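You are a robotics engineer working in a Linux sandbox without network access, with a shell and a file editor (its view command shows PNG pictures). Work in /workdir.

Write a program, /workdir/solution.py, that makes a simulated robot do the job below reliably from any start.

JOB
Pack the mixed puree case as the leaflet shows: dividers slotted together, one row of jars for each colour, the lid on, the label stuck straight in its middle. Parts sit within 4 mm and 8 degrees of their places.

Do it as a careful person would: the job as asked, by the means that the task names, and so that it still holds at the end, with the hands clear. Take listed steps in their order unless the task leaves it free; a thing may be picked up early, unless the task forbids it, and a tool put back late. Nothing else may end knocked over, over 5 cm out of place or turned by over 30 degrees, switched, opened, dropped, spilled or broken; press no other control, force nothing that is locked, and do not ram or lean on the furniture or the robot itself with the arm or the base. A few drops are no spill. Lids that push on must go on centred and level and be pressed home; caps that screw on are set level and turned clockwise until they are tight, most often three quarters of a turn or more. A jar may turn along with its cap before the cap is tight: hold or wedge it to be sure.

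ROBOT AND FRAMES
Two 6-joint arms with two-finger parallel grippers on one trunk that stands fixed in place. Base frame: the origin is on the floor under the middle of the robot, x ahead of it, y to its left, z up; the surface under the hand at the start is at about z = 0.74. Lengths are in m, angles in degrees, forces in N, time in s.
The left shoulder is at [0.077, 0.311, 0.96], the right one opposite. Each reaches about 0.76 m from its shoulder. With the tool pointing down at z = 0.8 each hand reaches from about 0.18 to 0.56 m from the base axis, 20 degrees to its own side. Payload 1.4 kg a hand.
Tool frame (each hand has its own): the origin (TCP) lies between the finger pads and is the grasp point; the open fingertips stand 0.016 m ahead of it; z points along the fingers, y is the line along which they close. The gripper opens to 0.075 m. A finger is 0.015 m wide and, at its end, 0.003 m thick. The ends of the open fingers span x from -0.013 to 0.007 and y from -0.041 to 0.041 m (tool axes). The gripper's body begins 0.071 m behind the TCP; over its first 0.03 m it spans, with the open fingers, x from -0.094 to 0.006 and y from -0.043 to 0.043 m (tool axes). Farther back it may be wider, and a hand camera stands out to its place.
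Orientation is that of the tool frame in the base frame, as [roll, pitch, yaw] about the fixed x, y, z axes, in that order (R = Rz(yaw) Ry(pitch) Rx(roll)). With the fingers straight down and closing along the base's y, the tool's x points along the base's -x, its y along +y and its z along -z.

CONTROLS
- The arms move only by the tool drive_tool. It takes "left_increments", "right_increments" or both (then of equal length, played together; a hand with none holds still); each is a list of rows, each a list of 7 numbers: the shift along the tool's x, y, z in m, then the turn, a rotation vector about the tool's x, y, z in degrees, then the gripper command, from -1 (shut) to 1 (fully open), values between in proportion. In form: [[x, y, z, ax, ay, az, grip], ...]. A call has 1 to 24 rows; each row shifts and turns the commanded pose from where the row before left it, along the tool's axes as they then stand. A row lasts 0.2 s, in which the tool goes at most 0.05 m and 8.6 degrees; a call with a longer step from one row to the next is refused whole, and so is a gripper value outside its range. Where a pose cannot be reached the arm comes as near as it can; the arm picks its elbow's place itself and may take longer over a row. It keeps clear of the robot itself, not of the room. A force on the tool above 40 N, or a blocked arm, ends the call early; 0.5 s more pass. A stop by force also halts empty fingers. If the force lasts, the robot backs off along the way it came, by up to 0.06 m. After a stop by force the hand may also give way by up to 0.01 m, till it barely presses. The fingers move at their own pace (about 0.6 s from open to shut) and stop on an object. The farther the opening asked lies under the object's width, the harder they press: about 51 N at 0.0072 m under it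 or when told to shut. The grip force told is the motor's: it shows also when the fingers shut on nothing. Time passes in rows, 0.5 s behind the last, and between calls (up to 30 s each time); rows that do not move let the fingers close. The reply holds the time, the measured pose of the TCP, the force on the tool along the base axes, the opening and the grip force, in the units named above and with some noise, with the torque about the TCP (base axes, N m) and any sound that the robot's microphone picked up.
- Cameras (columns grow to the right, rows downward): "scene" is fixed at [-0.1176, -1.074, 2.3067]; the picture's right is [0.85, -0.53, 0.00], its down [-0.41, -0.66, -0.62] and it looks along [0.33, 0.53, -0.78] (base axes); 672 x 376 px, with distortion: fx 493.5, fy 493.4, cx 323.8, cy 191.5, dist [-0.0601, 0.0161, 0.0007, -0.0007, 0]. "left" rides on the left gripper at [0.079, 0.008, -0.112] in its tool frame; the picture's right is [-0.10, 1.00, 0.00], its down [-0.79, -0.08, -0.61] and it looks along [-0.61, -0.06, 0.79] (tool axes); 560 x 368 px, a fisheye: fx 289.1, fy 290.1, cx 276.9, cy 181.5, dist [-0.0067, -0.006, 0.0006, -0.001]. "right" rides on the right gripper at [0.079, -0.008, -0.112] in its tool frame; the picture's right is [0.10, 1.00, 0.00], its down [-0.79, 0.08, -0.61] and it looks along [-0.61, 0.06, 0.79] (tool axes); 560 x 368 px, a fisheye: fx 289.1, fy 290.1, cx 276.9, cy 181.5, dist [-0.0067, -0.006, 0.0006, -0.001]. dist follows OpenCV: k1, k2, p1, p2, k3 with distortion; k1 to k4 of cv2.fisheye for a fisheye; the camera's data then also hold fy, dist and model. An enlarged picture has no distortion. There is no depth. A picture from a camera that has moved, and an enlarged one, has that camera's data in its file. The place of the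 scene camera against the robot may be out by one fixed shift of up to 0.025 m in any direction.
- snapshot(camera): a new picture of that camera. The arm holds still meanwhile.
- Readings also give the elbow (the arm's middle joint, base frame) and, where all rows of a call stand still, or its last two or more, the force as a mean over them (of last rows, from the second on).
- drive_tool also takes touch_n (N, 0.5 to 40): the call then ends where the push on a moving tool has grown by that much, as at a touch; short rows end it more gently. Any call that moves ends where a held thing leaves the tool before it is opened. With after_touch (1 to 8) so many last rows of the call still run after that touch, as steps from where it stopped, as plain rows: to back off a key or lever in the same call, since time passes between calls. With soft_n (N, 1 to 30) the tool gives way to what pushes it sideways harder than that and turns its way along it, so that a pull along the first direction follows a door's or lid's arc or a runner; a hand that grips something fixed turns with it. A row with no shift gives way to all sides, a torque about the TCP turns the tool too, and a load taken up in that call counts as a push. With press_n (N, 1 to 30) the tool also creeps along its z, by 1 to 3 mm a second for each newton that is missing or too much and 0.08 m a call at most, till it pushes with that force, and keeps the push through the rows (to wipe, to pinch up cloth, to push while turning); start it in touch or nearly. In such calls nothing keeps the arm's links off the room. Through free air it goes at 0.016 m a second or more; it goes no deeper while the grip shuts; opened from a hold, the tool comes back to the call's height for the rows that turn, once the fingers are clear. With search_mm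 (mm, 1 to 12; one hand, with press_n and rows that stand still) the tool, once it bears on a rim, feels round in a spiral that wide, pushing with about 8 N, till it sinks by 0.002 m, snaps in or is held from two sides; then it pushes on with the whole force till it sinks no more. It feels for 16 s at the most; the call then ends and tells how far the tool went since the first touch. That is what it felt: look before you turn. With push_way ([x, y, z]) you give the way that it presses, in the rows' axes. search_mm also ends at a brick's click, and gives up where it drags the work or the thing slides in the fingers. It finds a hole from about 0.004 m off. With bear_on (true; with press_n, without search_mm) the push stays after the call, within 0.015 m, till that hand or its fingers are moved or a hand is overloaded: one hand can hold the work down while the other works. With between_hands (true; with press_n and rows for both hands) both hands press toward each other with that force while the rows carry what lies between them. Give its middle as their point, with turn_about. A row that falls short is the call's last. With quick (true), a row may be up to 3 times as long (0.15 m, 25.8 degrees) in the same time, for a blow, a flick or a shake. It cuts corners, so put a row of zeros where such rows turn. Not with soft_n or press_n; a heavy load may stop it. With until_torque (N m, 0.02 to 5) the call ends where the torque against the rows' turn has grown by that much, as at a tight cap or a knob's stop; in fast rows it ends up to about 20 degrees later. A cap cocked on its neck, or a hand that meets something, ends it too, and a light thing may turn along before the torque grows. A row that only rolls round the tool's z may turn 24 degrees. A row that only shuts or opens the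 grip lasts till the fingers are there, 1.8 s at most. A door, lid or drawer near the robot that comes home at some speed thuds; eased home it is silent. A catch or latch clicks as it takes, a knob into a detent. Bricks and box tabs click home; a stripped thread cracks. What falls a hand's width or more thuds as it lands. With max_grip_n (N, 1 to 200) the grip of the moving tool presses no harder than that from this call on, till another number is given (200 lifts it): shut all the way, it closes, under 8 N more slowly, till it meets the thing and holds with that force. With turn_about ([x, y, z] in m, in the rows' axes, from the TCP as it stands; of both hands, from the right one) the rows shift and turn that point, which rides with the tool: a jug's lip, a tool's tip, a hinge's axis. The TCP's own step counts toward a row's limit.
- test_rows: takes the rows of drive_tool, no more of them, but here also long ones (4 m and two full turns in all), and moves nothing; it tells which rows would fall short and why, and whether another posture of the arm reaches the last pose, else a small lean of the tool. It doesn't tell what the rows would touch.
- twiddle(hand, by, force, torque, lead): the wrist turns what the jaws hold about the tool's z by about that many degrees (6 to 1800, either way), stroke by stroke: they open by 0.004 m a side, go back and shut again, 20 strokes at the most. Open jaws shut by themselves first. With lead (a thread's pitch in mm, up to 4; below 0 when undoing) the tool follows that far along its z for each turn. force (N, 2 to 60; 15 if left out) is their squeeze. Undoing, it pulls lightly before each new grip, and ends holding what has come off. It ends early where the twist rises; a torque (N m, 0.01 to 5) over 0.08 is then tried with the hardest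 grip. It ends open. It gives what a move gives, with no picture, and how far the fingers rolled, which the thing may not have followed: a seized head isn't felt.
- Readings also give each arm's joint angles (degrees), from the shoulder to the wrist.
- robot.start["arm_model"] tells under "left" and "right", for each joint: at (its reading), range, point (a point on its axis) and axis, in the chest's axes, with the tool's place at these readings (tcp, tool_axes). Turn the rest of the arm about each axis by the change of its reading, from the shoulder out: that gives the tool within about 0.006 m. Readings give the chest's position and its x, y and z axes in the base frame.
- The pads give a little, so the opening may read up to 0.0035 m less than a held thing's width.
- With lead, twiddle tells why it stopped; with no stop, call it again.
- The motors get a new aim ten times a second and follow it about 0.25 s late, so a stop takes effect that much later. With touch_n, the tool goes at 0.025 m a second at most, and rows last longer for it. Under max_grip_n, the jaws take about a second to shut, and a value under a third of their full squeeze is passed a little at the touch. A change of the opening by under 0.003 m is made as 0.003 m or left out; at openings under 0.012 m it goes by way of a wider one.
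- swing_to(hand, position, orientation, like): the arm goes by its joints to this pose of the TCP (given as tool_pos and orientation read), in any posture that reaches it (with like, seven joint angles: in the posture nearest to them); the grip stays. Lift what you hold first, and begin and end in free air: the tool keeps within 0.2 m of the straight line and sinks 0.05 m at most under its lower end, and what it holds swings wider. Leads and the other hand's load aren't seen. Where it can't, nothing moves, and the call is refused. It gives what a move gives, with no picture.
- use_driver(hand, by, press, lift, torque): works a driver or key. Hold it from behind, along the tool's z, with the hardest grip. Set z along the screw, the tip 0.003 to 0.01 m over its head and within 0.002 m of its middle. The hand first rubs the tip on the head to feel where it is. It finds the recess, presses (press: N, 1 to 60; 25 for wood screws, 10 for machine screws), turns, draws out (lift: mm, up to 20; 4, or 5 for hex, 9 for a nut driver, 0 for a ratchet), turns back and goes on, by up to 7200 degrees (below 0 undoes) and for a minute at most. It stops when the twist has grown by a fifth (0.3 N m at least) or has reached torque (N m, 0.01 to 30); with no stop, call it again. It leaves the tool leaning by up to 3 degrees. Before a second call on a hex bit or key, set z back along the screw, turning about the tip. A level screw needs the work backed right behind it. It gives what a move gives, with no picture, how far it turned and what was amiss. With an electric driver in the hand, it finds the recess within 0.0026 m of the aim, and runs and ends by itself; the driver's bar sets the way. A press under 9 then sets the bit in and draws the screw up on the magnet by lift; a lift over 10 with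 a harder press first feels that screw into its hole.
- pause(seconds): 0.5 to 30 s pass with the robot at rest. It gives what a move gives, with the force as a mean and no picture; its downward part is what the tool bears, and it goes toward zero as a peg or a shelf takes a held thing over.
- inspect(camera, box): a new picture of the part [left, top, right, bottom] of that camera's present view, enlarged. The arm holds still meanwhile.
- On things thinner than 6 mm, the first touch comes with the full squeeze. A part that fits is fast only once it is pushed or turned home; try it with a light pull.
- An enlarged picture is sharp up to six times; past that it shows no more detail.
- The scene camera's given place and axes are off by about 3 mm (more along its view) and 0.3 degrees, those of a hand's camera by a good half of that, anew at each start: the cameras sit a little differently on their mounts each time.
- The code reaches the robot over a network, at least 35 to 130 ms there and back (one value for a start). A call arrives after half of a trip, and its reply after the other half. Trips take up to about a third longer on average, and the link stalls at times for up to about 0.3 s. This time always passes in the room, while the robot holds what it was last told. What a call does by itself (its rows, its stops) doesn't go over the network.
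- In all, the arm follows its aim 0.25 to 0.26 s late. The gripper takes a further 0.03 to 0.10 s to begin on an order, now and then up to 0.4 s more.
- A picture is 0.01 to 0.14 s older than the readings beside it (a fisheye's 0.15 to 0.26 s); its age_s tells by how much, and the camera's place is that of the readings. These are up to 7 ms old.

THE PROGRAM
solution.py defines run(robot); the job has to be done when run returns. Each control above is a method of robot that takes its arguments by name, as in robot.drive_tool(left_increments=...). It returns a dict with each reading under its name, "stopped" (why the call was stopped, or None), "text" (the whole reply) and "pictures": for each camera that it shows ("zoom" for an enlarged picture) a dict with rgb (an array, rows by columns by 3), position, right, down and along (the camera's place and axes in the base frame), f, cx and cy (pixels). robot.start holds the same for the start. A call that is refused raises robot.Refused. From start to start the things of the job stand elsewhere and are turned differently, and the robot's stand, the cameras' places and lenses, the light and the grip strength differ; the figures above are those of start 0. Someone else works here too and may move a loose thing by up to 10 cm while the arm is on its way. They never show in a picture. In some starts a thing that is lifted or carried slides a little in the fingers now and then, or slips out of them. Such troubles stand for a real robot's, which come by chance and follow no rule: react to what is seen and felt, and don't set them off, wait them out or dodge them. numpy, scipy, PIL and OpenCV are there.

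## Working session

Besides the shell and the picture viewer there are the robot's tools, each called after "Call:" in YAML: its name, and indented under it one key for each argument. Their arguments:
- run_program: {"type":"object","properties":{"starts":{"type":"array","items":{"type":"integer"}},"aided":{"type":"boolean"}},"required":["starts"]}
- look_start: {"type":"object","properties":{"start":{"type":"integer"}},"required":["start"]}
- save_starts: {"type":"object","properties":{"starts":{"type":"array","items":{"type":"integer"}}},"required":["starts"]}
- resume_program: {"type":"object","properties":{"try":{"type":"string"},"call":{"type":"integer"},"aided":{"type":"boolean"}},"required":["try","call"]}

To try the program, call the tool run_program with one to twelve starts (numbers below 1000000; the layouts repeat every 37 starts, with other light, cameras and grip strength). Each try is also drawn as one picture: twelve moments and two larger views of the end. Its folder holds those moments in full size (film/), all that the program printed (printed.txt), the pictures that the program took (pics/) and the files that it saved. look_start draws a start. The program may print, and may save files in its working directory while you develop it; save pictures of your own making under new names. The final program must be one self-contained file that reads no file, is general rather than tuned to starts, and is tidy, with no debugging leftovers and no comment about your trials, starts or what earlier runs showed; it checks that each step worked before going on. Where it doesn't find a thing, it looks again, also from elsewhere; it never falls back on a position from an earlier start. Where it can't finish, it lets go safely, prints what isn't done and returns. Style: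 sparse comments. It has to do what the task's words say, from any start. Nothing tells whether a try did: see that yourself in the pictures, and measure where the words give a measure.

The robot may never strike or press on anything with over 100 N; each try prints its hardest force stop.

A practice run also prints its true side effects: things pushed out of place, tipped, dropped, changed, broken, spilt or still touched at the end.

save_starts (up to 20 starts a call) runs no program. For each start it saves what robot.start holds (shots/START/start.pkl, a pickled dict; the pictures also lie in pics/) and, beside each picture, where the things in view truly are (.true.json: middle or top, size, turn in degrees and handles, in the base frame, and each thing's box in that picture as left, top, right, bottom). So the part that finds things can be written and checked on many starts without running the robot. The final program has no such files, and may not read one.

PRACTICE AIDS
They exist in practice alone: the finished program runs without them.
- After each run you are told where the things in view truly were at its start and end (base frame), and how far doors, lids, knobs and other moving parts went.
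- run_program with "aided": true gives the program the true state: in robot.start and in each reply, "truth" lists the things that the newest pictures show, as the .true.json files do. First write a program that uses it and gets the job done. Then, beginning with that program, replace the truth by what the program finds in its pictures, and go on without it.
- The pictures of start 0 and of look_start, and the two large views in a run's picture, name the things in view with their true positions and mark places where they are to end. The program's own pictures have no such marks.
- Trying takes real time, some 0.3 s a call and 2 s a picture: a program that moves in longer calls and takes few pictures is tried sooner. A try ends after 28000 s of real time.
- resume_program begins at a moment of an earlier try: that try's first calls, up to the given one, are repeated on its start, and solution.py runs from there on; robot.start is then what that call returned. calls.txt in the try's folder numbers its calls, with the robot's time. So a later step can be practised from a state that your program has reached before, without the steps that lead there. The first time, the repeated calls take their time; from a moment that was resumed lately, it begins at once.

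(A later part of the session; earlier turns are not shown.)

```bash
cd /workdir && ls -la . src tools runs && wc -l src/*.py
```

```text
.:
total 176
drwxr-xr-x  8 agent agent   4096 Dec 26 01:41 .
drwxr-xr-x 22 root  root    4096 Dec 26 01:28 ..
-rw-r--r--  1 agent agent 113081 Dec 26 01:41 calib.pkl
drwxr-xr-x  2 agent agent   4096 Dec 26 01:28 pics
drwxr-xr-x 10 agent agent   4096 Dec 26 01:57 runs
drwxr-xr-x 22 agent agent   4096 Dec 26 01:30 shots
-rw-r--r--  1 agent agent  26860 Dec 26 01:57 solution.py
drwxr-xr-x  2 agent agent   4096 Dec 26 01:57 src
drwxr-xr-x  3 agent agent   4096 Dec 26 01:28 start0
drwxr-xr-x  2 agent agent   4096 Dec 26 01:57 tools

runs:
total 40
drwxr-xr-x 10 agent agent 4096 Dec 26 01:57 .
drwxr-xr-x  8 agent agent 4096 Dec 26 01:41 ..
drwxr-xr-x  4 agent agent 4096 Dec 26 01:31 002_start1
drwxr-xr-x  4 agent agent 4096 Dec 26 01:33 003_start7
drwxr-xr-x  4 agent agent 4096 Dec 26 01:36 004_start18
drwxr-xr-x  4 agent agent 4096 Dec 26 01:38 005_start7
drwxr-xr-x  4 agent agent 4096 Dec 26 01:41 006_start0
drwxr-xr-x  4 agent agent 4096 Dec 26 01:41 006_start14
drwxr-xr-x  4 agent agent 4096 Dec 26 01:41 006_start9
drwxr-xr-x  4 agent agent 4096 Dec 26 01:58 007_start14

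src:
total 52
drwxr-xr-x 2 agent agent 4096 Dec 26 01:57 .
drwxr-xr-x 8 agent agent 4096 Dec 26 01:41 ..
-rw-r--r-- 1 agent agent 6843 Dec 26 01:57 arm.py
-rw-r--r-- 1 agent agent 2835 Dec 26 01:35 kin.py
-rw-r--r-- 1 agent agent 3360 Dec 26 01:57 shot.py
-rw-r--r-- 1 agent agent 5694 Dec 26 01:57 track.py
-rw-r--r-- 1 agent agent 1932 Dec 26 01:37 view.py
-rw-r--r-- 1 agent agent 3685 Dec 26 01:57 world.py
-rw-r--r-- 1 agent agent 1565 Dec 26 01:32 x0.py
-rw-r--r-- 1 agent agent 2091 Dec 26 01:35 xb.py
-rw-r--r-- 1 agent agent 2511 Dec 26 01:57 xs.py

tools:
total 24
drwxr-xr-x 2 agent agent 4096 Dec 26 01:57 .
drwxr-xr-x 8 agent agent 4096 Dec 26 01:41 ..
-rwxr-xr-x 1 agent agent   88 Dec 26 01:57 build.sh
-rw-r--r-- 1 agent agent 1484 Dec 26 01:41 calib.py
-rw-r--r-- 1 agent agent  991 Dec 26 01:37 dev.py
-rw-r--r-- 1 agent agent  661 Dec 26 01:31 mont.py
  173 src/arm.py
   95 src/kin.py
   70 src/shot.py
  115 src/track.py
   44 src/view.py
   87 src/world.py
   30 src/x0.py
   40 src/xb.py
   44 src/xs.py
  698 total
```

```bash
cd /workdir && cat src/kin.py src/view.py src/track.py src/shot.py
```

```text
import numpy as np
import cv2
from scipy.spatial.transform import Rotation as Rot

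SIDE = {'left': 1, 'right': -1}
LO = np.radians([-148, -88, 2, -88, 2, -118])
HI = np.radians([148, 118, 175, 88, 178, 118])
FLIP = np.diag([-1., 1, -1])


def rx(a):
    c, s = np.cos(a), np.sin(a)
    return np.array([[1, 0, 0], [0, c, -s], [0, s, c]])


def ry(a):
    c, s = np.cos(a), np.sin(a)
    return np.array([[c, 0, s], [0, 1, 0], [-s, 0, c]])


def rz(a):
    c, s = np.cos(a), np.sin(a)
    return np.array([[c, -s, 0], [s, c, 0], [0, 0, 1]])


def pose(p=(0, 0, 0), R=None):
    T = np.eye(4)
    T[:3, 3] = p
    if R is not None:
        T[:3, :3] = R
    return T


def inv(T):
    return pose(-T[:3, :3].T @ T[:3, 3], T[:3, :3].T)


def apply(T, P):
    return np.asarray(P, float) @ T[:3, :3].T + T[:3, 3]


def rotvec(R):
    return Rot.from_matrix(R).as_rotvec()


def rotmat(v):
    return cv2.Rodrigues(np.asarray(v, float))[0]


def wrap(a, period=2 * np.pi):
    return (a + period / 2) % period - period / 2


def aim(heading, tilt=0.):
    """Tool axes with level jaws, the fingers leaning from straight down toward the heading."""
    return rz(heading) @ ry(-tilt) @ FLIP


def chain(hand, q):
    """Joint origins, joint axes and the tool's pose."""
    R0 = rz(q[0])
    base = np.array([.06, .3 * SIDE[hand], .96])
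    shoulder = base + R0 @ [.02, 0, 0]
    elbow = shoulder + R0 @ ry(q[1]) @ [0, 0, .264]
    wrist = elbow + R0 @ ry(q[1] + q[2] - np.pi / 2) @ [.245, 0, .06]
    R4 = R0 @ ry(q[1] + q[2] + q[3] - np.pi)
    cross = wrist + R4 @ [0, 0, -.074]
    R5 = R4 @ rx(q[4] - np.pi / 2)
    R = R5 @ rz(q[5]) @ FLIP
    origins = np.array([base, shoulder, elbow, wrist, cross, cross])
    axes = np.array([R0[:, 2], R0[:, 1], R0[:, 1], R0[:, 1], R4[:, 0], R5[:, 2]])
    return origins, axes, pose(cross + R @ [.044, 0, .1663], R)


def fk(hand, q):
    return chain(hand, q)[2]


def ik(hand, T):
    """Joint angles with the elbow up, and the room left to the nearest limit (below 0: out of reach)."""
    w = apply(T, [-.044, 0, -.1663]) - [.06, .3 * SIDE[hand], .96]
    yaw = np.arctan2(w[1], w[0])
    M = rz(-yaw) @ T[:3, :3] @ FLIP
    pitch = np.arctan2(M[0, 2], M[2, 2])
    swing = -np.arcsin(np.clip(M[1, 2], -1, 1))
    roll = np.arctan2(M[1, 0], M[1, 1])
    r = np.hypot(w[0], w[1]) - .02 + .074 * np.sin(pitch)
    h = w[2] + .074 * np.cos(pitch)
    a, b, d = .264, np.hypot(.245, .06), np.hypot(r, h)
    bend = np.arccos(np.clip((d * d - a * a - b * b) / (2 * a * b), -1, 1))
    q1 = np.arctan2(r, h) - np.arctan2(b * np.sin(bend), a + b * np.cos(bend))
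    q2 = bend + np.arctan2(.06, .245)
    q = np.array([yaw, q1, q2, pitch + np.pi - q1 - q2, swing + np.pi / 2, roll])
    room = min((q - LO).min(), (HI - q).min(), bend - .2 if d < a + b else (a + b - d) * 10 - .2)
    return q, room


class View:
    """A picture with its lens; points are given in the camera's frame."""

    def __init__(self, pic):
        self.raw = np.asarray(pic['rgb'])
        self.h, self.w = self.raw.shape[:2]
        self.f = np.array([pic['f'], pic.get('fy', pic['f'])], float)
        self.c = np.array([pic['cx'], pic['cy']], float)
        self.model = pic.get('model')
        self.k = np.asarray(pic.get('dist', [0] * 5), float)
        u, _, vt = np.linalg.svd(np.c_[pic['right'], pic['down'], pic['along']])
        self.told = pose(pic['position'], u @ vt)

    def project(self, P):
        P = np.asarray(P, float)
        k = self.k
        if self.model == 'fisheye':
            r = np.hypot(P[..., 0], P[..., 1]) + 1e-12
            t = np.minimum(np.arctan2(r, P[..., 2]), 1.7)
            t2 = t * t
            xy = P[..., :2] * (t * (1 + t2 * (k[0] + t2 * (k[1] + t2 * (k[2] + t2 * k[3])))) / r)[..., None]
        else:
            xy = P[..., :2] / np.maximum(P[..., 2:], 1e-3)
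            if self.model == 'radial':
                x, y = xy[..., 0], xy[..., 1]
                r2 = np.minimum(x * x + y * y, 2)
                g = 1 + r2 * (k[0] + r2 * (k[1] + r2 * k[4]))
                xy = np.stack([x * g + 2 * k[2] * x * y + k[3] * (r2 + 2 * x * x),
                               y * g + 2 * k[3] * x * y + k[2] * (r2 + 2 * y * y)], -1)
        return xy * self.f + self.c

    def rays(self, uv):
        want = (np.asarray(uv, float) - self.c) / self.f
        xy = want.copy()
        for _ in range(6):
            if self.model == 'fisheye':
                t = np.linalg.norm(xy, axis=-1, keepdims=True) + 1e-12
                d = np.concatenate([xy * np.sin(t) / t, np.cos(t)], -1)
            else:
                d = np.concatenate([xy, np.ones_like(xy[..., :1])], -1)
            xy = xy + want - (self.project(d) - self.c) / self.f
        return d / np.linalg.norm(d, axis=-1, keepdims=True)


def sample(img, uv):
    uv = np.asarray(uv, np.float32)
    flat = uv.reshape(-1, 2)
    pad = -len(flat) % 512
    flat = np.concatenate([flat, np.zeros((pad, 2), np.float32)]).reshape(-1, 512, 2)
    out = cv2.remap(img, flat, None, cv2.INTER_LINEAR, borderMode=cv2.BORDER_REPLICATE)
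    out = out.reshape(-1, *img.shape[2:])
    return out[:len(out) - pad].reshape(*uv.shape[:-1], *img.shape[2:])


def edge(a, b, side, channel=0, width=0., step=.005):
    """Samples on a line: point, tangent, the way to the brighter side, channel, ridge width."""
    a, b = np.asarray(a, float), np.asarray(b, float)
    n = max(2, int(np.linalg.norm(b - a) / step))
    P = a + (b - a) * ((np.arange(n) + .5) / n)[:, None]
    rest = np.r_[(b - a) / np.linalg.norm(b - a), side, channel, width]
    return np.c_[P, np.tile(rest, (n, 1))]


def nudge(T, d):
    """Shift and turn a pose in its own frame."""
    return T @ pose(d[:3], rotmat(d[3:]))


def profiles(view, T, E, maps, free, reach):
    """Edge strength across each visible sample, and how a change of pose moves the sample."""
    P = E[:, :3]
    uv = view.project(apply(T, P))
    along = view.project(apply(T, P + 1e-4 * E[:, 3:6])) - uv
    across = view.project(apply(T, P + 1e-4 * E[:, 6:9])) - uv
    along /= np.linalg.norm(along, axis=1, keepdims=True) + 1e-12
    normal = np.c_[-along[:, 1], along[:, 0]]
    scale = (normal * across).sum(1)
    normal *= np.where(scale < 0, -1, 1)[:, None]
    seen = (uv > 2).all(1) & (uv < [view.w - 3, view.h - 3]).all(1) & (sample(free, uv) > .99)
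    seen &= apply(T, P)[:, 2] > .01
    E, P, uv, along, normal, scale = E[seen], P[seen], uv[seen], along[seen], normal[seen], abs(scale[seen])
    if len(E) < 4:
        return None
    offs = np.arange(-reach, reach + .1, .5)
    grid = uv[:, None] + offs[None, :, None] * normal[:, None]
    half = np.maximum(E[:, 10] * scale * 5e3, np.where(E[:, 10] > 0, .9, 0))[:, None, None] * normal[:, None]
    score = np.zeros(grid.shape[:2])
    for c, img in enumerate(maps):
        m = E[:, 9] == c
        if not m.any():
            continue
        n, t = normal[m, None], 1.5 * along[m, None]

        def rise(g):
            return sum(sample(img, g + n + k * t) - sample(img, g - n + k * t) for k in (-1, 0, 1)) / 3
        up, down = rise(grid[m] - half[m]), -rise(grid[m] + half[m])
        ridge = np.sqrt(np.maximum(up, 0) * np.maximum(down, 0))
        score[m] = np.where(E[m, 10:] > 0, ridge, up)
    score *= sample(free, grid) > .99
    J = np.stack([((view.project(apply(nudge(T, d), P)) - uv) * normal).sum(1) for d in np.eye(6) * 1e-5], 1) / 1e-5
    return np.maximum(score, 0), J, seen


def track(view, T, E, maps, free, cov, strong=.25, noise=1.):
    """Fit a model's pose in the camera to the picture's edges, given its likely pose and spread."""
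    rng = np.random.default_rng(0)
    L = np.linalg.cholesky(cov + 1e-12 * np.eye(6))
    got = profiles(view, T, E, maps, free, 1)
    if got is None:
        return None
    spread = np.percentile(np.linalg.norm(got[1] @ L, axis=1), 80)
    reach = int(np.clip(3 * spread, 4, 40))
    z = np.zeros(6)
    if reach > 4:
        score, J, _ = profiles(view, T, E, maps, free, reach)
        score = np.minimum(score / strong, 1.5).astype(np.float32)
        pick = slice(None, None, max(1, len(J) // 120))
        score, A = score[pick], 2 * (J @ L)[pick]
        Z = rng.normal(size=(2500, 6)) * 1.3
        for blur in (reach / 8, reach / 12, reach / 18, 1., .7, .5):
            blur = max(blur, .5)
            soft = cv2.dilate(score, np.ones((1, 2 * int(blur * 1.5) + 1), np.uint8))
            soft = np.pad(cv2.GaussianBlur(soft, (0, 1), 2 * blur), ((0, 0), (1, 1)))
            at = np.clip(np.rint(Z @ A.T).astype(int) + 2 * reach + 1, 0, 4 * reach + 2)
            value = soft[np.arange(len(A)), at].mean(1) - .004 * (Z ** 2).sum(1)
            best = Z[np.argsort(-value)[:50]]
            z = best[0]
            stir = np.linalg.cholesky(np.linalg.inv(A.T @ A / len(A) / (2 * blur) ** 2 * 6 + 4 * np.eye(6)))
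            Z = np.r_[best, best[rng.integers(50, size=1500)] + rng.normal(size=(1500, 6)) @ stir.T]
    d = L @ z
    for reach, tol in ((4, 1.5), (3, 1.), (2, .7), (2, .7)):
        got = profiles(view, nudge(T, d), E, maps, free, reach + 1)
        if got is None:
            return None
        score, J, seen = got
        offs = np.arange(-reach - 1, reach + 1.1, .5)
        k = np.argmax((score * np.exp(-.5 * (offs / (1.5 * reach)) ** 2))[:, 1:-1], 1) + 1
        i = np.arange(len(k))
        for _ in range(2):
            k = np.clip(k + (score[i, k + 1] > score[i, k]) - 1 * (score[i, k - 1] > score[i, k]), 1, len(offs) - 2)
        a, b, c = score[i, k - 1], score[i, k], score[i, k + 1]
        miss = offs[k] + np.clip(.25 * (a - c) / np.minimum(a - 2 * b + c, -1e-9), -.5, .5)
        clear = np.clip(b / strong * 2 - .6, 0, 1) * (b >= np.maximum(a, c))
        A, z0 = J @ L, np.linalg.solve(L, d)
        dz = np.zeros(6)
        for _ in range(5):
            w = clear / (1 + ((miss - A @ dz) / tol) ** 2) ** 2 / noise ** 2
            H = A.T @ (w[:, None] * A) + np.eye(6)
            dz = np.linalg.solve(H, A.T @ (w * miss) - z0)
        d = L @ (z0 + dz)
    miss = miss - A @ dz
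    good = np.zeros(len(E), bool)
    good[seen] = (clear > .5) & (abs(miss) < 1)
    info = J.T @ (w[:, None] * J)
    return {'T': nudge(T, d), 'info': info, 'pull': np.linalg.solve(info + 1e-3 * np.eye(6), J.T @ (w * miss)),
            'cov': L @ np.linalg.inv(H) @ L.T, 'good': good, 'seen': seen, 'shift': d, 'miss': miss,
            'share': good.sum() / seen.sum(), 'count': int(good.sum()), 'odd': np.linalg.norm(z0 + dz)}


def finger_outline(half):
    """Corners of one finger (tool axes) at half an opening."""
    return np.array([[x, half + y, z] for z, back, thick in FINGER for x, y in ((.006, 0), (.006, thick), (back, 0), (back, thick * .6))])


FINGER = [(.016, -.008, .003), (.005, -.016, .005), (-.005, -.022, .0075), (-.015, -.028, .0105),
          (-.03, -.037, .0165), (-.045, -.055, .022), (-.062, -.09, .025)]


class Shot(View):
    """A hand camera's picture with colour maps, and the part of it that the hand leaves free."""

    def __init__(self, pic, arm):
        super().__init__(pic)
        self.hand, self.mount, self.arm = arm.hand, arm.mount, arm
        arm.moved_to(ik(arm.hand, self.told @ inv(arm.mount))[0])
        self.link = arm.q + arm.play
        self.free = np.ones((self.h, self.w), np.float32)
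        for side in (1, -1):
            self.hide(apply(inv(self.mount), finger_outline(arm.opening / 2) * [1, side, 1]), 5)
        self.hide(apply(inv(self.mount), [[x, y, z] for x in (-.094, .006) for y in np.linspace(-.05, .05, 7)
                                          for z in (-.064, -.11)]), 5)
        if self.model == 'fisheye':
            u, v = np.meshgrid(np.arange(self.w) - self.c[0], np.arange(self.h) - self.c[1])
            self.free[np.hypot(u, v) > 1.02 * self.f[0]] = 0
        rgb = cv2.GaussianBlur(self.raw.astype(np.float32), (0, 0), .6)
        px = rgb[::3, ::3][self.free[::3, ::3] > 0]
        grey = np.full(3, 110, np.float32)
        for limit in (.3, .15):
            n = px / grey
            plain = (np.ptp(n, axis=1) < limit * n.max(1)) & (px.mean(1) > 45) & (px.max(1) < 235)
            if plain.sum() > 50:
                tint = np.median(px[plain] / px[plain].mean(1, keepdims=True), axis=0)
                grey = 110 * tint
        self.rgb = rgb / grey
        log = np.log(self.rgb + .08)
        self.rg, self.gb = log[..., 0] - log[..., 1], log[..., 1] - log[..., 2]
        self.blue = np.ascontiguousarray(self.rgb[..., 2])

    def hide(self, P, margin):
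        hull = cv2.convexHull(np.clip(self.project(P), -2000, 2000).astype(np.int32))
        cv2.fillPoly(self.free, [hull], 0)
        cv2.polylines(self.free, [hull], True, 0, 2 * margin)

    def camera(self):
        return true_tool(self.hand, self.link, self.arm.err) @ self.mount

    def pixels(self, P):
        return self.project(apply(inv(self.camera()), P))

    def at(self, img, P):
        """A map's values at points in the room, and whether each is in sight."""
        Q = apply(inv(self.camera()), P)
        uv = self.project(Q)
        seen = (Q[..., 2] > .01) & (uv > 0).all(-1) & (uv < [self.w - 1, self.h - 1]).all(-1)
        return sample(img, uv), seen & (sample(self.free, uv) > .99)

    def colour(self, name):
        """How much each pixel has a named colour, from 0 to 1."""
        rg, gb = self.rg, self.gb
        margin = {'purple': np.minimum(-gb - .2, rg - .08),
                  'green': np.minimum(gb - .22, -rg - .2),
                  'orange': np.minimum(rg - .42, gb - .4),
                  'yellow': np.minimum(gb - .65, .42 - rg),
                  'brown': np.minimum(np.minimum(rg - .1, .48 - rg), gb - .2),
                  'teal': np.minimum(-rg - .13, .2 - abs(gb)),
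                  'tinted': np.hypot(rg, gb) - .27}[name]
        return np.clip(.5 + margin / .12, 0, 1)
```

```bash
cd /workdir && cat src/arm.py src/world.py src/xs.py tools/dev.py tools/build.sh
```

```text
class Trouble(Exception):
    pass


class Slipped(Trouble):
    pass


def reading(reply, hand):
    return pose(reply[hand + '_tool_pos'], Rot.from_euler('xyz', reply[hand + '_orientation'], degrees=True).as_matrix())


def difference(A, B):
    """The nudge that takes pose A to pose B."""
    M = inv(A) @ B
    return np.r_[M[:3, 3], rotvec(M[:3, :3])]


def between(A, B, s):
    return nudge(A, s * difference(A, B))


def shifted(T, d):
    return pose(T[:3, 3] + d, T[:3, :3])


def true_tool(hand, q, err):
    """The tool's pose with the errors of stand, joints and hand mount."""
    base = pose([.06, .3 * SIDE[hand], .96])
    q = q + err[6:12] + err[18:24] * (q - [0, .4, 1.4, 1., 1.57, 0])
    return nudge(nudge(base, err[:6]) @ inv(base) @ fk(hand, q), err[12:18])


class Arm:
    PLAY = np.radians([.15, .07, .05, .05, .07, .09])
    DEAD = np.radians([.03, .05, .05, .08, .08, .15])
    STIFF = np.array([80., 80, 80, 35, 35, 35])

    def __init__(self, robot, hand):
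        self.robot, self.hand = robot, hand
        self.friction = np.radians([[.3, 1.1, .7, .65, .65, .7], [.3, 1.1, 1.1, .55, .65, .65]])
        self.err = np.zeros(24)
        self.cmd = reading(robot.start, hand)
        self.mount = inv(self.cmd) @ View(robot.start['pictures'][hand]).told
        self.q = ik(hand, self.cmd)[0]
        self.play = np.zeros(6)
        self.way = np.zeros(6)
        self.opening = robot.start[hand + '_opening']
        self.grip, self.load, self.holding, self.synced = 1., 0., False, False

    def moved_to(self, q):
        self.play = np.clip(self.play - (q - self.q), -self.PLAY, self.PLAY)
        self.q = q

    def tool(self):
        return true_tool(self.hand, self.q + self.play, self.err)

    def solve(self, T):
        """Link angles that truly put the tool at T, and the room left to the limits."""
        guess = T
        for _ in range(4):
            q, room = ik(self.hand, guess)
            guess = guess @ inv(true_tool(self.hand, q, self.err)) @ T
        return q, room

    def sag(self, q):
        origins, axes, T = chain(self.hand, q)
        return np.cross(axes, T[:3, 3] - origins)[:, 2] * 9.81 * self.load / self.STIFF

    def take(self, reply):
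        self.moved_to(ik(self.hand, reading(reply, self.hand))[0])
        self.opening = reply[self.hand + '_opening']

    def send(self, poses, still=1, **options):
        rows, at = [], self.cmd
        for T in poses:
            d = difference(at, T)
            n = int(max(np.linalg.norm(d[:3]) / .049, np.linalg.norm(d[3:]) / .148)) + 1
            for k in range(n):
                step = difference(between(at, T, k / n), between(at, T, (k + 1) / n))
                rows.append([*map(float, step[:3]), *map(float, np.degrees(step[3:])), self.grip])
            at = T
        rows += [[0.] * 6 + [self.grip]] * still
        for k in range(0, len(rows), 24):
            reply = self.robot.drive_tool(**{self.hand + '_increments': rows[k:k + 24]}, **options)
            if reply['stopped']:
                self.take(reply)
                self.cmd, self.synced = reading(reply, self.hand), False
                self.way[:] = 0
                print(f'{self.hand} hand stopped: {reply["stopped"]}')
                raise (Slipped if self.holding and 'left' in reply['stopped'] else Trouble)(reply['stopped'])
        self.cmd = at
        return reply

    def sync(self):
        """Make the commanded pose known again; needs free air."""
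        T = fk(self.hand, self.q)
        angles = Rot.from_matrix(T[:3, :3]).as_euler('xyz', degrees=True)
        try:
            reply = self.robot.swing_to(hand=self.hand, position=T[:3, 3].tolist(), orientation=angles.tolist())
        except self.robot.Refused:
            return
        self.take(reply)
        self.cmd, self.synced = T, True
        self.way[:] = 0

    def follow(self, path, still=1, care=.9):
        """Run through link angles, leading each joint by its friction and play."""
        q, play, way = self.q.copy(), self.play.copy(), self.way.copy()
        lead = ik(self.hand, self.cmd)[0] - q - self.sag(q)
        poses = []
        for link in path:
            e = link - q - play
            go = abs(e) > self.DEAD
            sign = np.sign(e)
            friction = np.where(sign > 0, *self.friction)
            fresh = go & (sign != way)
            lead = np.where(fresh, sign * friction * care, lead)
            if not poses and len(path) > 1 and fresh.any():
                poses.append(fk(self.hand, q + lead + self.sag(q)))
            play = np.where(go, -sign * self.PLAY, play)
            q = np.where(go, link - play, q)
            way = np.where(go, sign, way)
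            poses.append(fk(self.hand, np.clip(q + lead + self.sag(q), LO + .005, HI - .005)))
        before = self.q
        reply = self.send(poses, still)
        if len(path) > 1:
            self.q, self.play = q, play
        self.take(reply)
        self.way = way
        lag = (ik(self.hand, self.cmd)[0] - self.q - self.sag(self.q)) * way
        slid = (self.q - before) * way > .02
        if len(path) > 1 and slid.any():
            steady = slid & (lag > 0) & (lag < .03)
            self.friction += .15 * (lag - self.friction) * steady * np.array([way > 0, way < 0])
        if abs(lag).max() > .12:
            self.synced = False

    def miss(self, T, point=(0, 0, 0)):
        """How far a point of the tool is from where pose T has it, and the turn between them."""
        now = self.tool()
        return apply(T, point) - apply(now, point), np.linalg.norm(difference(now, T)[3:])

    def settle(self, T, tol=.0005, point=(0, 0, 0), tries=7):
        link = self.solve(T)[0]
        for _ in range(tries):
            d, turn = self.miss(T, point)
            if np.linalg.norm(d * [1, 1, .5]) < tol and turn < 12 * tol:
                return True
            e = link - self.q - self.play
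            stuck = (np.sign(e) == self.way) & (abs(e) > self.DEAD) & (self.play * self.way > -.5 * self.PLAY)
            self.follow([link + stuck * self.way * .001], care=.75)
        return False

    def line(self, T, pace=.02, still=1):
        A = self.tool()
        d = difference(A, T)
        n = int(max(np.linalg.norm(d[:3]) / pace, np.linalg.norm(d[3:]) / .1)) + 1
        steps = np.arange(1, n + 1) / n
        self.follow(self.links([between(A, T, s) for s in steps]), still)

    def links(self, poses):
        solved = [self.solve(T) for T in poses]
        if min(room for _, room in solved) < -.1:
            raise Trouble('a pose is out of reach')
        return [q for q, _ in solved]

    def fingers(self, width, force=None, rows=2):
        self.grip = float(np.clip(2 * width / .075 - 1, -1, 1))
        self.take(self.send([], rows, **({'max_grip_n': force} if force else {})))
        return self.opening


class Calibration:
    """One filter over both arms' hidden errors and the places of the things they look at."""
    JITTER = np.diag([.0004] * 3 + [.0012] * 3) ** 2

    def __init__(self, arms):
        self.arms = arms
        self.slots = {'left': 0, 'right': 24}
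        spread = [.01] * 3 + [.012, .025, .008] + [.008, .015, .015, .03, .025, .01] + \
            [.003] * 3 + [.005, .005, .04] + [.007] * 6
        self.x = np.zeros(48)
        self.P = np.diag(spread * 2) ** 2
        for hand in arms:
            for p in ([.35, .1, .85], [.35, .5, .85], [.5, .3, .85]):
                q = ik(hand, pose(np.multiply(p, [1, SIDE[hand], 1]), aim(0, .2)))[0]
                H = self.slopes(lambda x: true_tool(hand, q, self.errors(hand, x)), self.own(hand))[:3]
                self.P -= self.P @ H.T @ np.linalg.solve(H @ self.P @ H.T + np.eye(3) * .012 ** 2, H @ self.P)

    def own(self, hand):
        return list(range(self.slots[hand], self.slots[hand] + 24))

    def errors(self, hand, x):
        return x[self.slots[hand]:self.slots[hand] + 24]

    def slopes(self, f, which, x=None):
        x = self.x if x is None else x
        T, H = f(x), np.zeros((6, len(x)))
        for i in which:
            y = x.copy()
            y[i] += 1e-5
            M = inv(T) @ f(y)
            H[:, i] = np.r_[M[:3, 3], M[2, 1], M[0, 2], M[1, 0]] / 1e-5
        return H

    def put(self, name, T, spread=.02, turn=.1, height=0.):
        """Start anew on where a thing stands."""
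        if name not in self.slots:
            self.slots[name] = len(self.x)
            self.x = np.r_[self.x, np.zeros(4)]
            self.P = np.pad(self.P, (0, 4))
        i = self.slots[name]
        self.x[i:i + 4] = *T[:3, 3], np.arctan2(T[1, 0], T[0, 0])
        self.P[i:i + 4] = self.P[:, i:i + 4] = 0
        self.P[i:i + 4, i:i + 4] = np.diag([spread, spread, height + 1e-5, turn]) ** 2

    def loosen(self, name, spread=.002, turn=.015):
        i = self.slots[name]
        self.P[i:i + 4, i:i + 4] += np.diag([spread, spread, 0, turn]) ** 2

    def place(self, name, x=None):
        x = self.x if x is None else x
        i = self.slots[name]
        return pose(x[i:i + 3], rz(x[i + 3]))

    def relative(self, shot, name):
        def f(x):
            return inv(true_tool(shot.hand, shot.link, self.errors(shot.hand, x)) @ shot.mount) @ self.place(name, x)
        return f, self.own(shot.hand) + list(range(self.slots[name], self.slots[name] + 4))

    def jitter(self, T):
        """The camera's own unsteadiness as a spread of the seen thing's pose."""
        R, p = T[:3, :3].T, T[:3, 3]
        A = np.block([[R, -R @ np.cross(np.eye(3), p)], [np.zeros((3, 3)), R]])
        return A @ self.JITTER @ A.T

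    def expect(self, shot, name):
        f, which = self.relative(shot, name)
        H, T = self.slopes(f, which), f(self.x)
        return T, H @ self.P @ H.T + self.jitter(T)

    def learn(self, shot, name, fit):
        f, which = self.relative(shot, name)
        seen = fit['T']
        noise = np.linalg.inv(fit['info'] + 1e-3 * np.eye(6)) + self.jitter(seen)
        x = self.x.copy()
        for _ in range(3):
            H = self.slopes(f, which, x)
            gain = self.P @ H.T @ np.linalg.inv(H @ self.P @ H.T + noise)
            x = self.x + gain @ (difference(f(x), seen) + fit['pull'] + H @ (x - self.x))
        self.x = x
        self.P = self.P - gain @ H @ self.P
        self.P = (self.P + self.P.T) / 2
        own = self.own(shot.hand)[:18]
        self.P[own, own] += np.array([5e-5] * 3 + [1.5e-4] * 9 + [5e-5] * 3 + [1.5e-4] * 3) ** 2
        for hand, arm in self.arms.items():
            arm.err = self.errors(hand, x)
import pickle
np.set_printoptions(precision=2,suppress=True,linewidth=160)
D=np.radians
def rim(a=.1125,b=.084,h=.075):
    E=[edge([-a+.004,s*b,h],[a-.004,s*b,h],[0,s,0]) for s in (1,-1)]
    for s in (1,-1):
        for y0,y1 in [(-b+.003,-.035),(-.021,.021),(.035,b-.003)]: E.append(edge([s*a,y0,h],[s*a,y1,h],[s,0,0]))
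    return np.concatenate(E)
def look_pose(arm,P,dist,heading,lean):
    R=aim(heading,lean-D(19));ray=np.array([np.sin(lean)*np.cos(heading),np.sin(lean)*np.sin(heading),-np.cos(lean)])
    return pose(P-dist*ray-R@arm.mount[:3,3],R)
def joint_move(arm,T):
    a=arm.q+arm.play;b=arm.solve(T)[0];n=int(abs(b-a).max()/.1+np.linalg.norm(T[:3,3]-arm.tool()[:3,3])/.05)+2
    s=np.arange(1,n+1)/n;s=.5*s+.5*(3*s*s-2*s**3)
    arm.follow([a+(b-a)*k for k in s],still=2)
def run(robot):
    arms={h:Arm(robot,h) for h in SIDE};cal=Calibration(arms);log=[]
    t=[x for x in robot.start['truth'] if x['name']=='puree case'][0]
    Tc=pose(t['centre'][:2]+[.74],rz(D(t['yaw'])));cal.put('case',Tc)
    for h,a in arms.items():
        q=a.q.copy();a.sync();print('sync',np.degrees(a.q-q))
    joint_move(arms['left'],pose([0.28,0.42,0.98],aim(0)))
    a=arms['right'];C=apply(Tc,[0,0,.075]);base=np.arctan2(C[1]+.3,C[0]-.06)
    def see():
        p=robot.snapshot(camera=a.hand)['pictures'][a.hand];s=Shot(p,a)
        T,cov=cal.expect(s,'case');f=track(s,T,rim(),[s.blue],s.free,cov*2)
        print('  see',f['count'],round(f['share'],2),'shift',f['shift'][:3]*1e3,np.degrees(f['shift'][3:]),round(f['odd'],1))
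        cal.learn(s,'case',f);log.append((p,a.opening,s.free));return s,f
    for hd,lean,dist in [(0,28,.3),(55,28,.24),(-50,28,.24),(0,50,.24),(0,22,.18),(80,20,.2),(30,40,.18)]:
        T=look_pose(a,C,dist,base+D(hd),D(lean))
        if a.solve(T)[1]<.05: print('skip');continue
        joint_move(a,T);print('arrive',a.miss(T)[0]*1e3,np.degrees(a.miss(T)[1]).round(2));see()
    print(cal.place('case')[:3,3]*1e3,t['centre'],np.degrees(a.friction))
    rng=np.random.default_rng(0)
    T0=look_pose(a,C,.2,base,D(38));a.fingers(0)
    for k in range(10):
        T=shifted(T0,rng.normal(size=3)*(.002 if k%2 else .01))
        c=robot.pause(seconds=.5)['clock']
        a.line(T);m=a.miss(T)[0]*1e3;ok=a.settle(T)
        print('line',m,'settle',ok,a.miss(T)[0]*1e3,round(robot.pause(seconds=.5)['clock']-c,1));see()
    for k in range(4):
        T=shifted(T,[0,0,-.012]);a.line(T,pace=.006);print('down',a.miss(T)[0]*1e3)
    see()
    pickle.dump(log,open('log.pkl','wb'))
import sys,pickle,json,glob
import numpy as np,cv2
from PIL import Image
np.set_printoptions(precision=3,suppress=True,linewidth=200)
def load(*names):
    g={}
    exec(''.join(open(f'/workdir/src/{n}.py').read() for n in names),g)
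    return g
def grid(ims,cols,out='/tmp/m.png',scale=1):
    ims=[cv2.resize(i,None,fx=scale,fy=scale,interpolation=cv2.INTER_AREA if scale<1 else cv2.INTER_CUBIC) if scale!=1 else i for i in ims]
    ims=[np.dstack([i]*3) if i.ndim==2 else i for i in ims]
    h=max(i.shape[0] for i in ims);w=max(i.shape[1] for i in ims)
    W=np.zeros((h*((len(ims)+cols-1)//cols),w*cols,3),np.uint8)
    for k,i in enumerate(ims): W[k//cols*h:k//cols*h+i.shape[0],k%cols*w:k%cols*w+i.shape[1]]=np.clip(i,0,255)
    Image.fromarray(W).save(out)
def dots(im,uv,col=(255,0,255),s=1):
    for u,v in np.asarray(uv).reshape(-1,2):
        u=int(round((u+.5)*s-.5));v=int(round((v+.5)*s-.5))
        if 0<=u<im.shape[1] and 0<=v<im.shape[0]: im[v:v+2,u:u+2]=col
    return im
#!/bin/bash
cd /workdir/src; cat $(for n in "$@"; do echo $n.py; done) > ../solution.py
```

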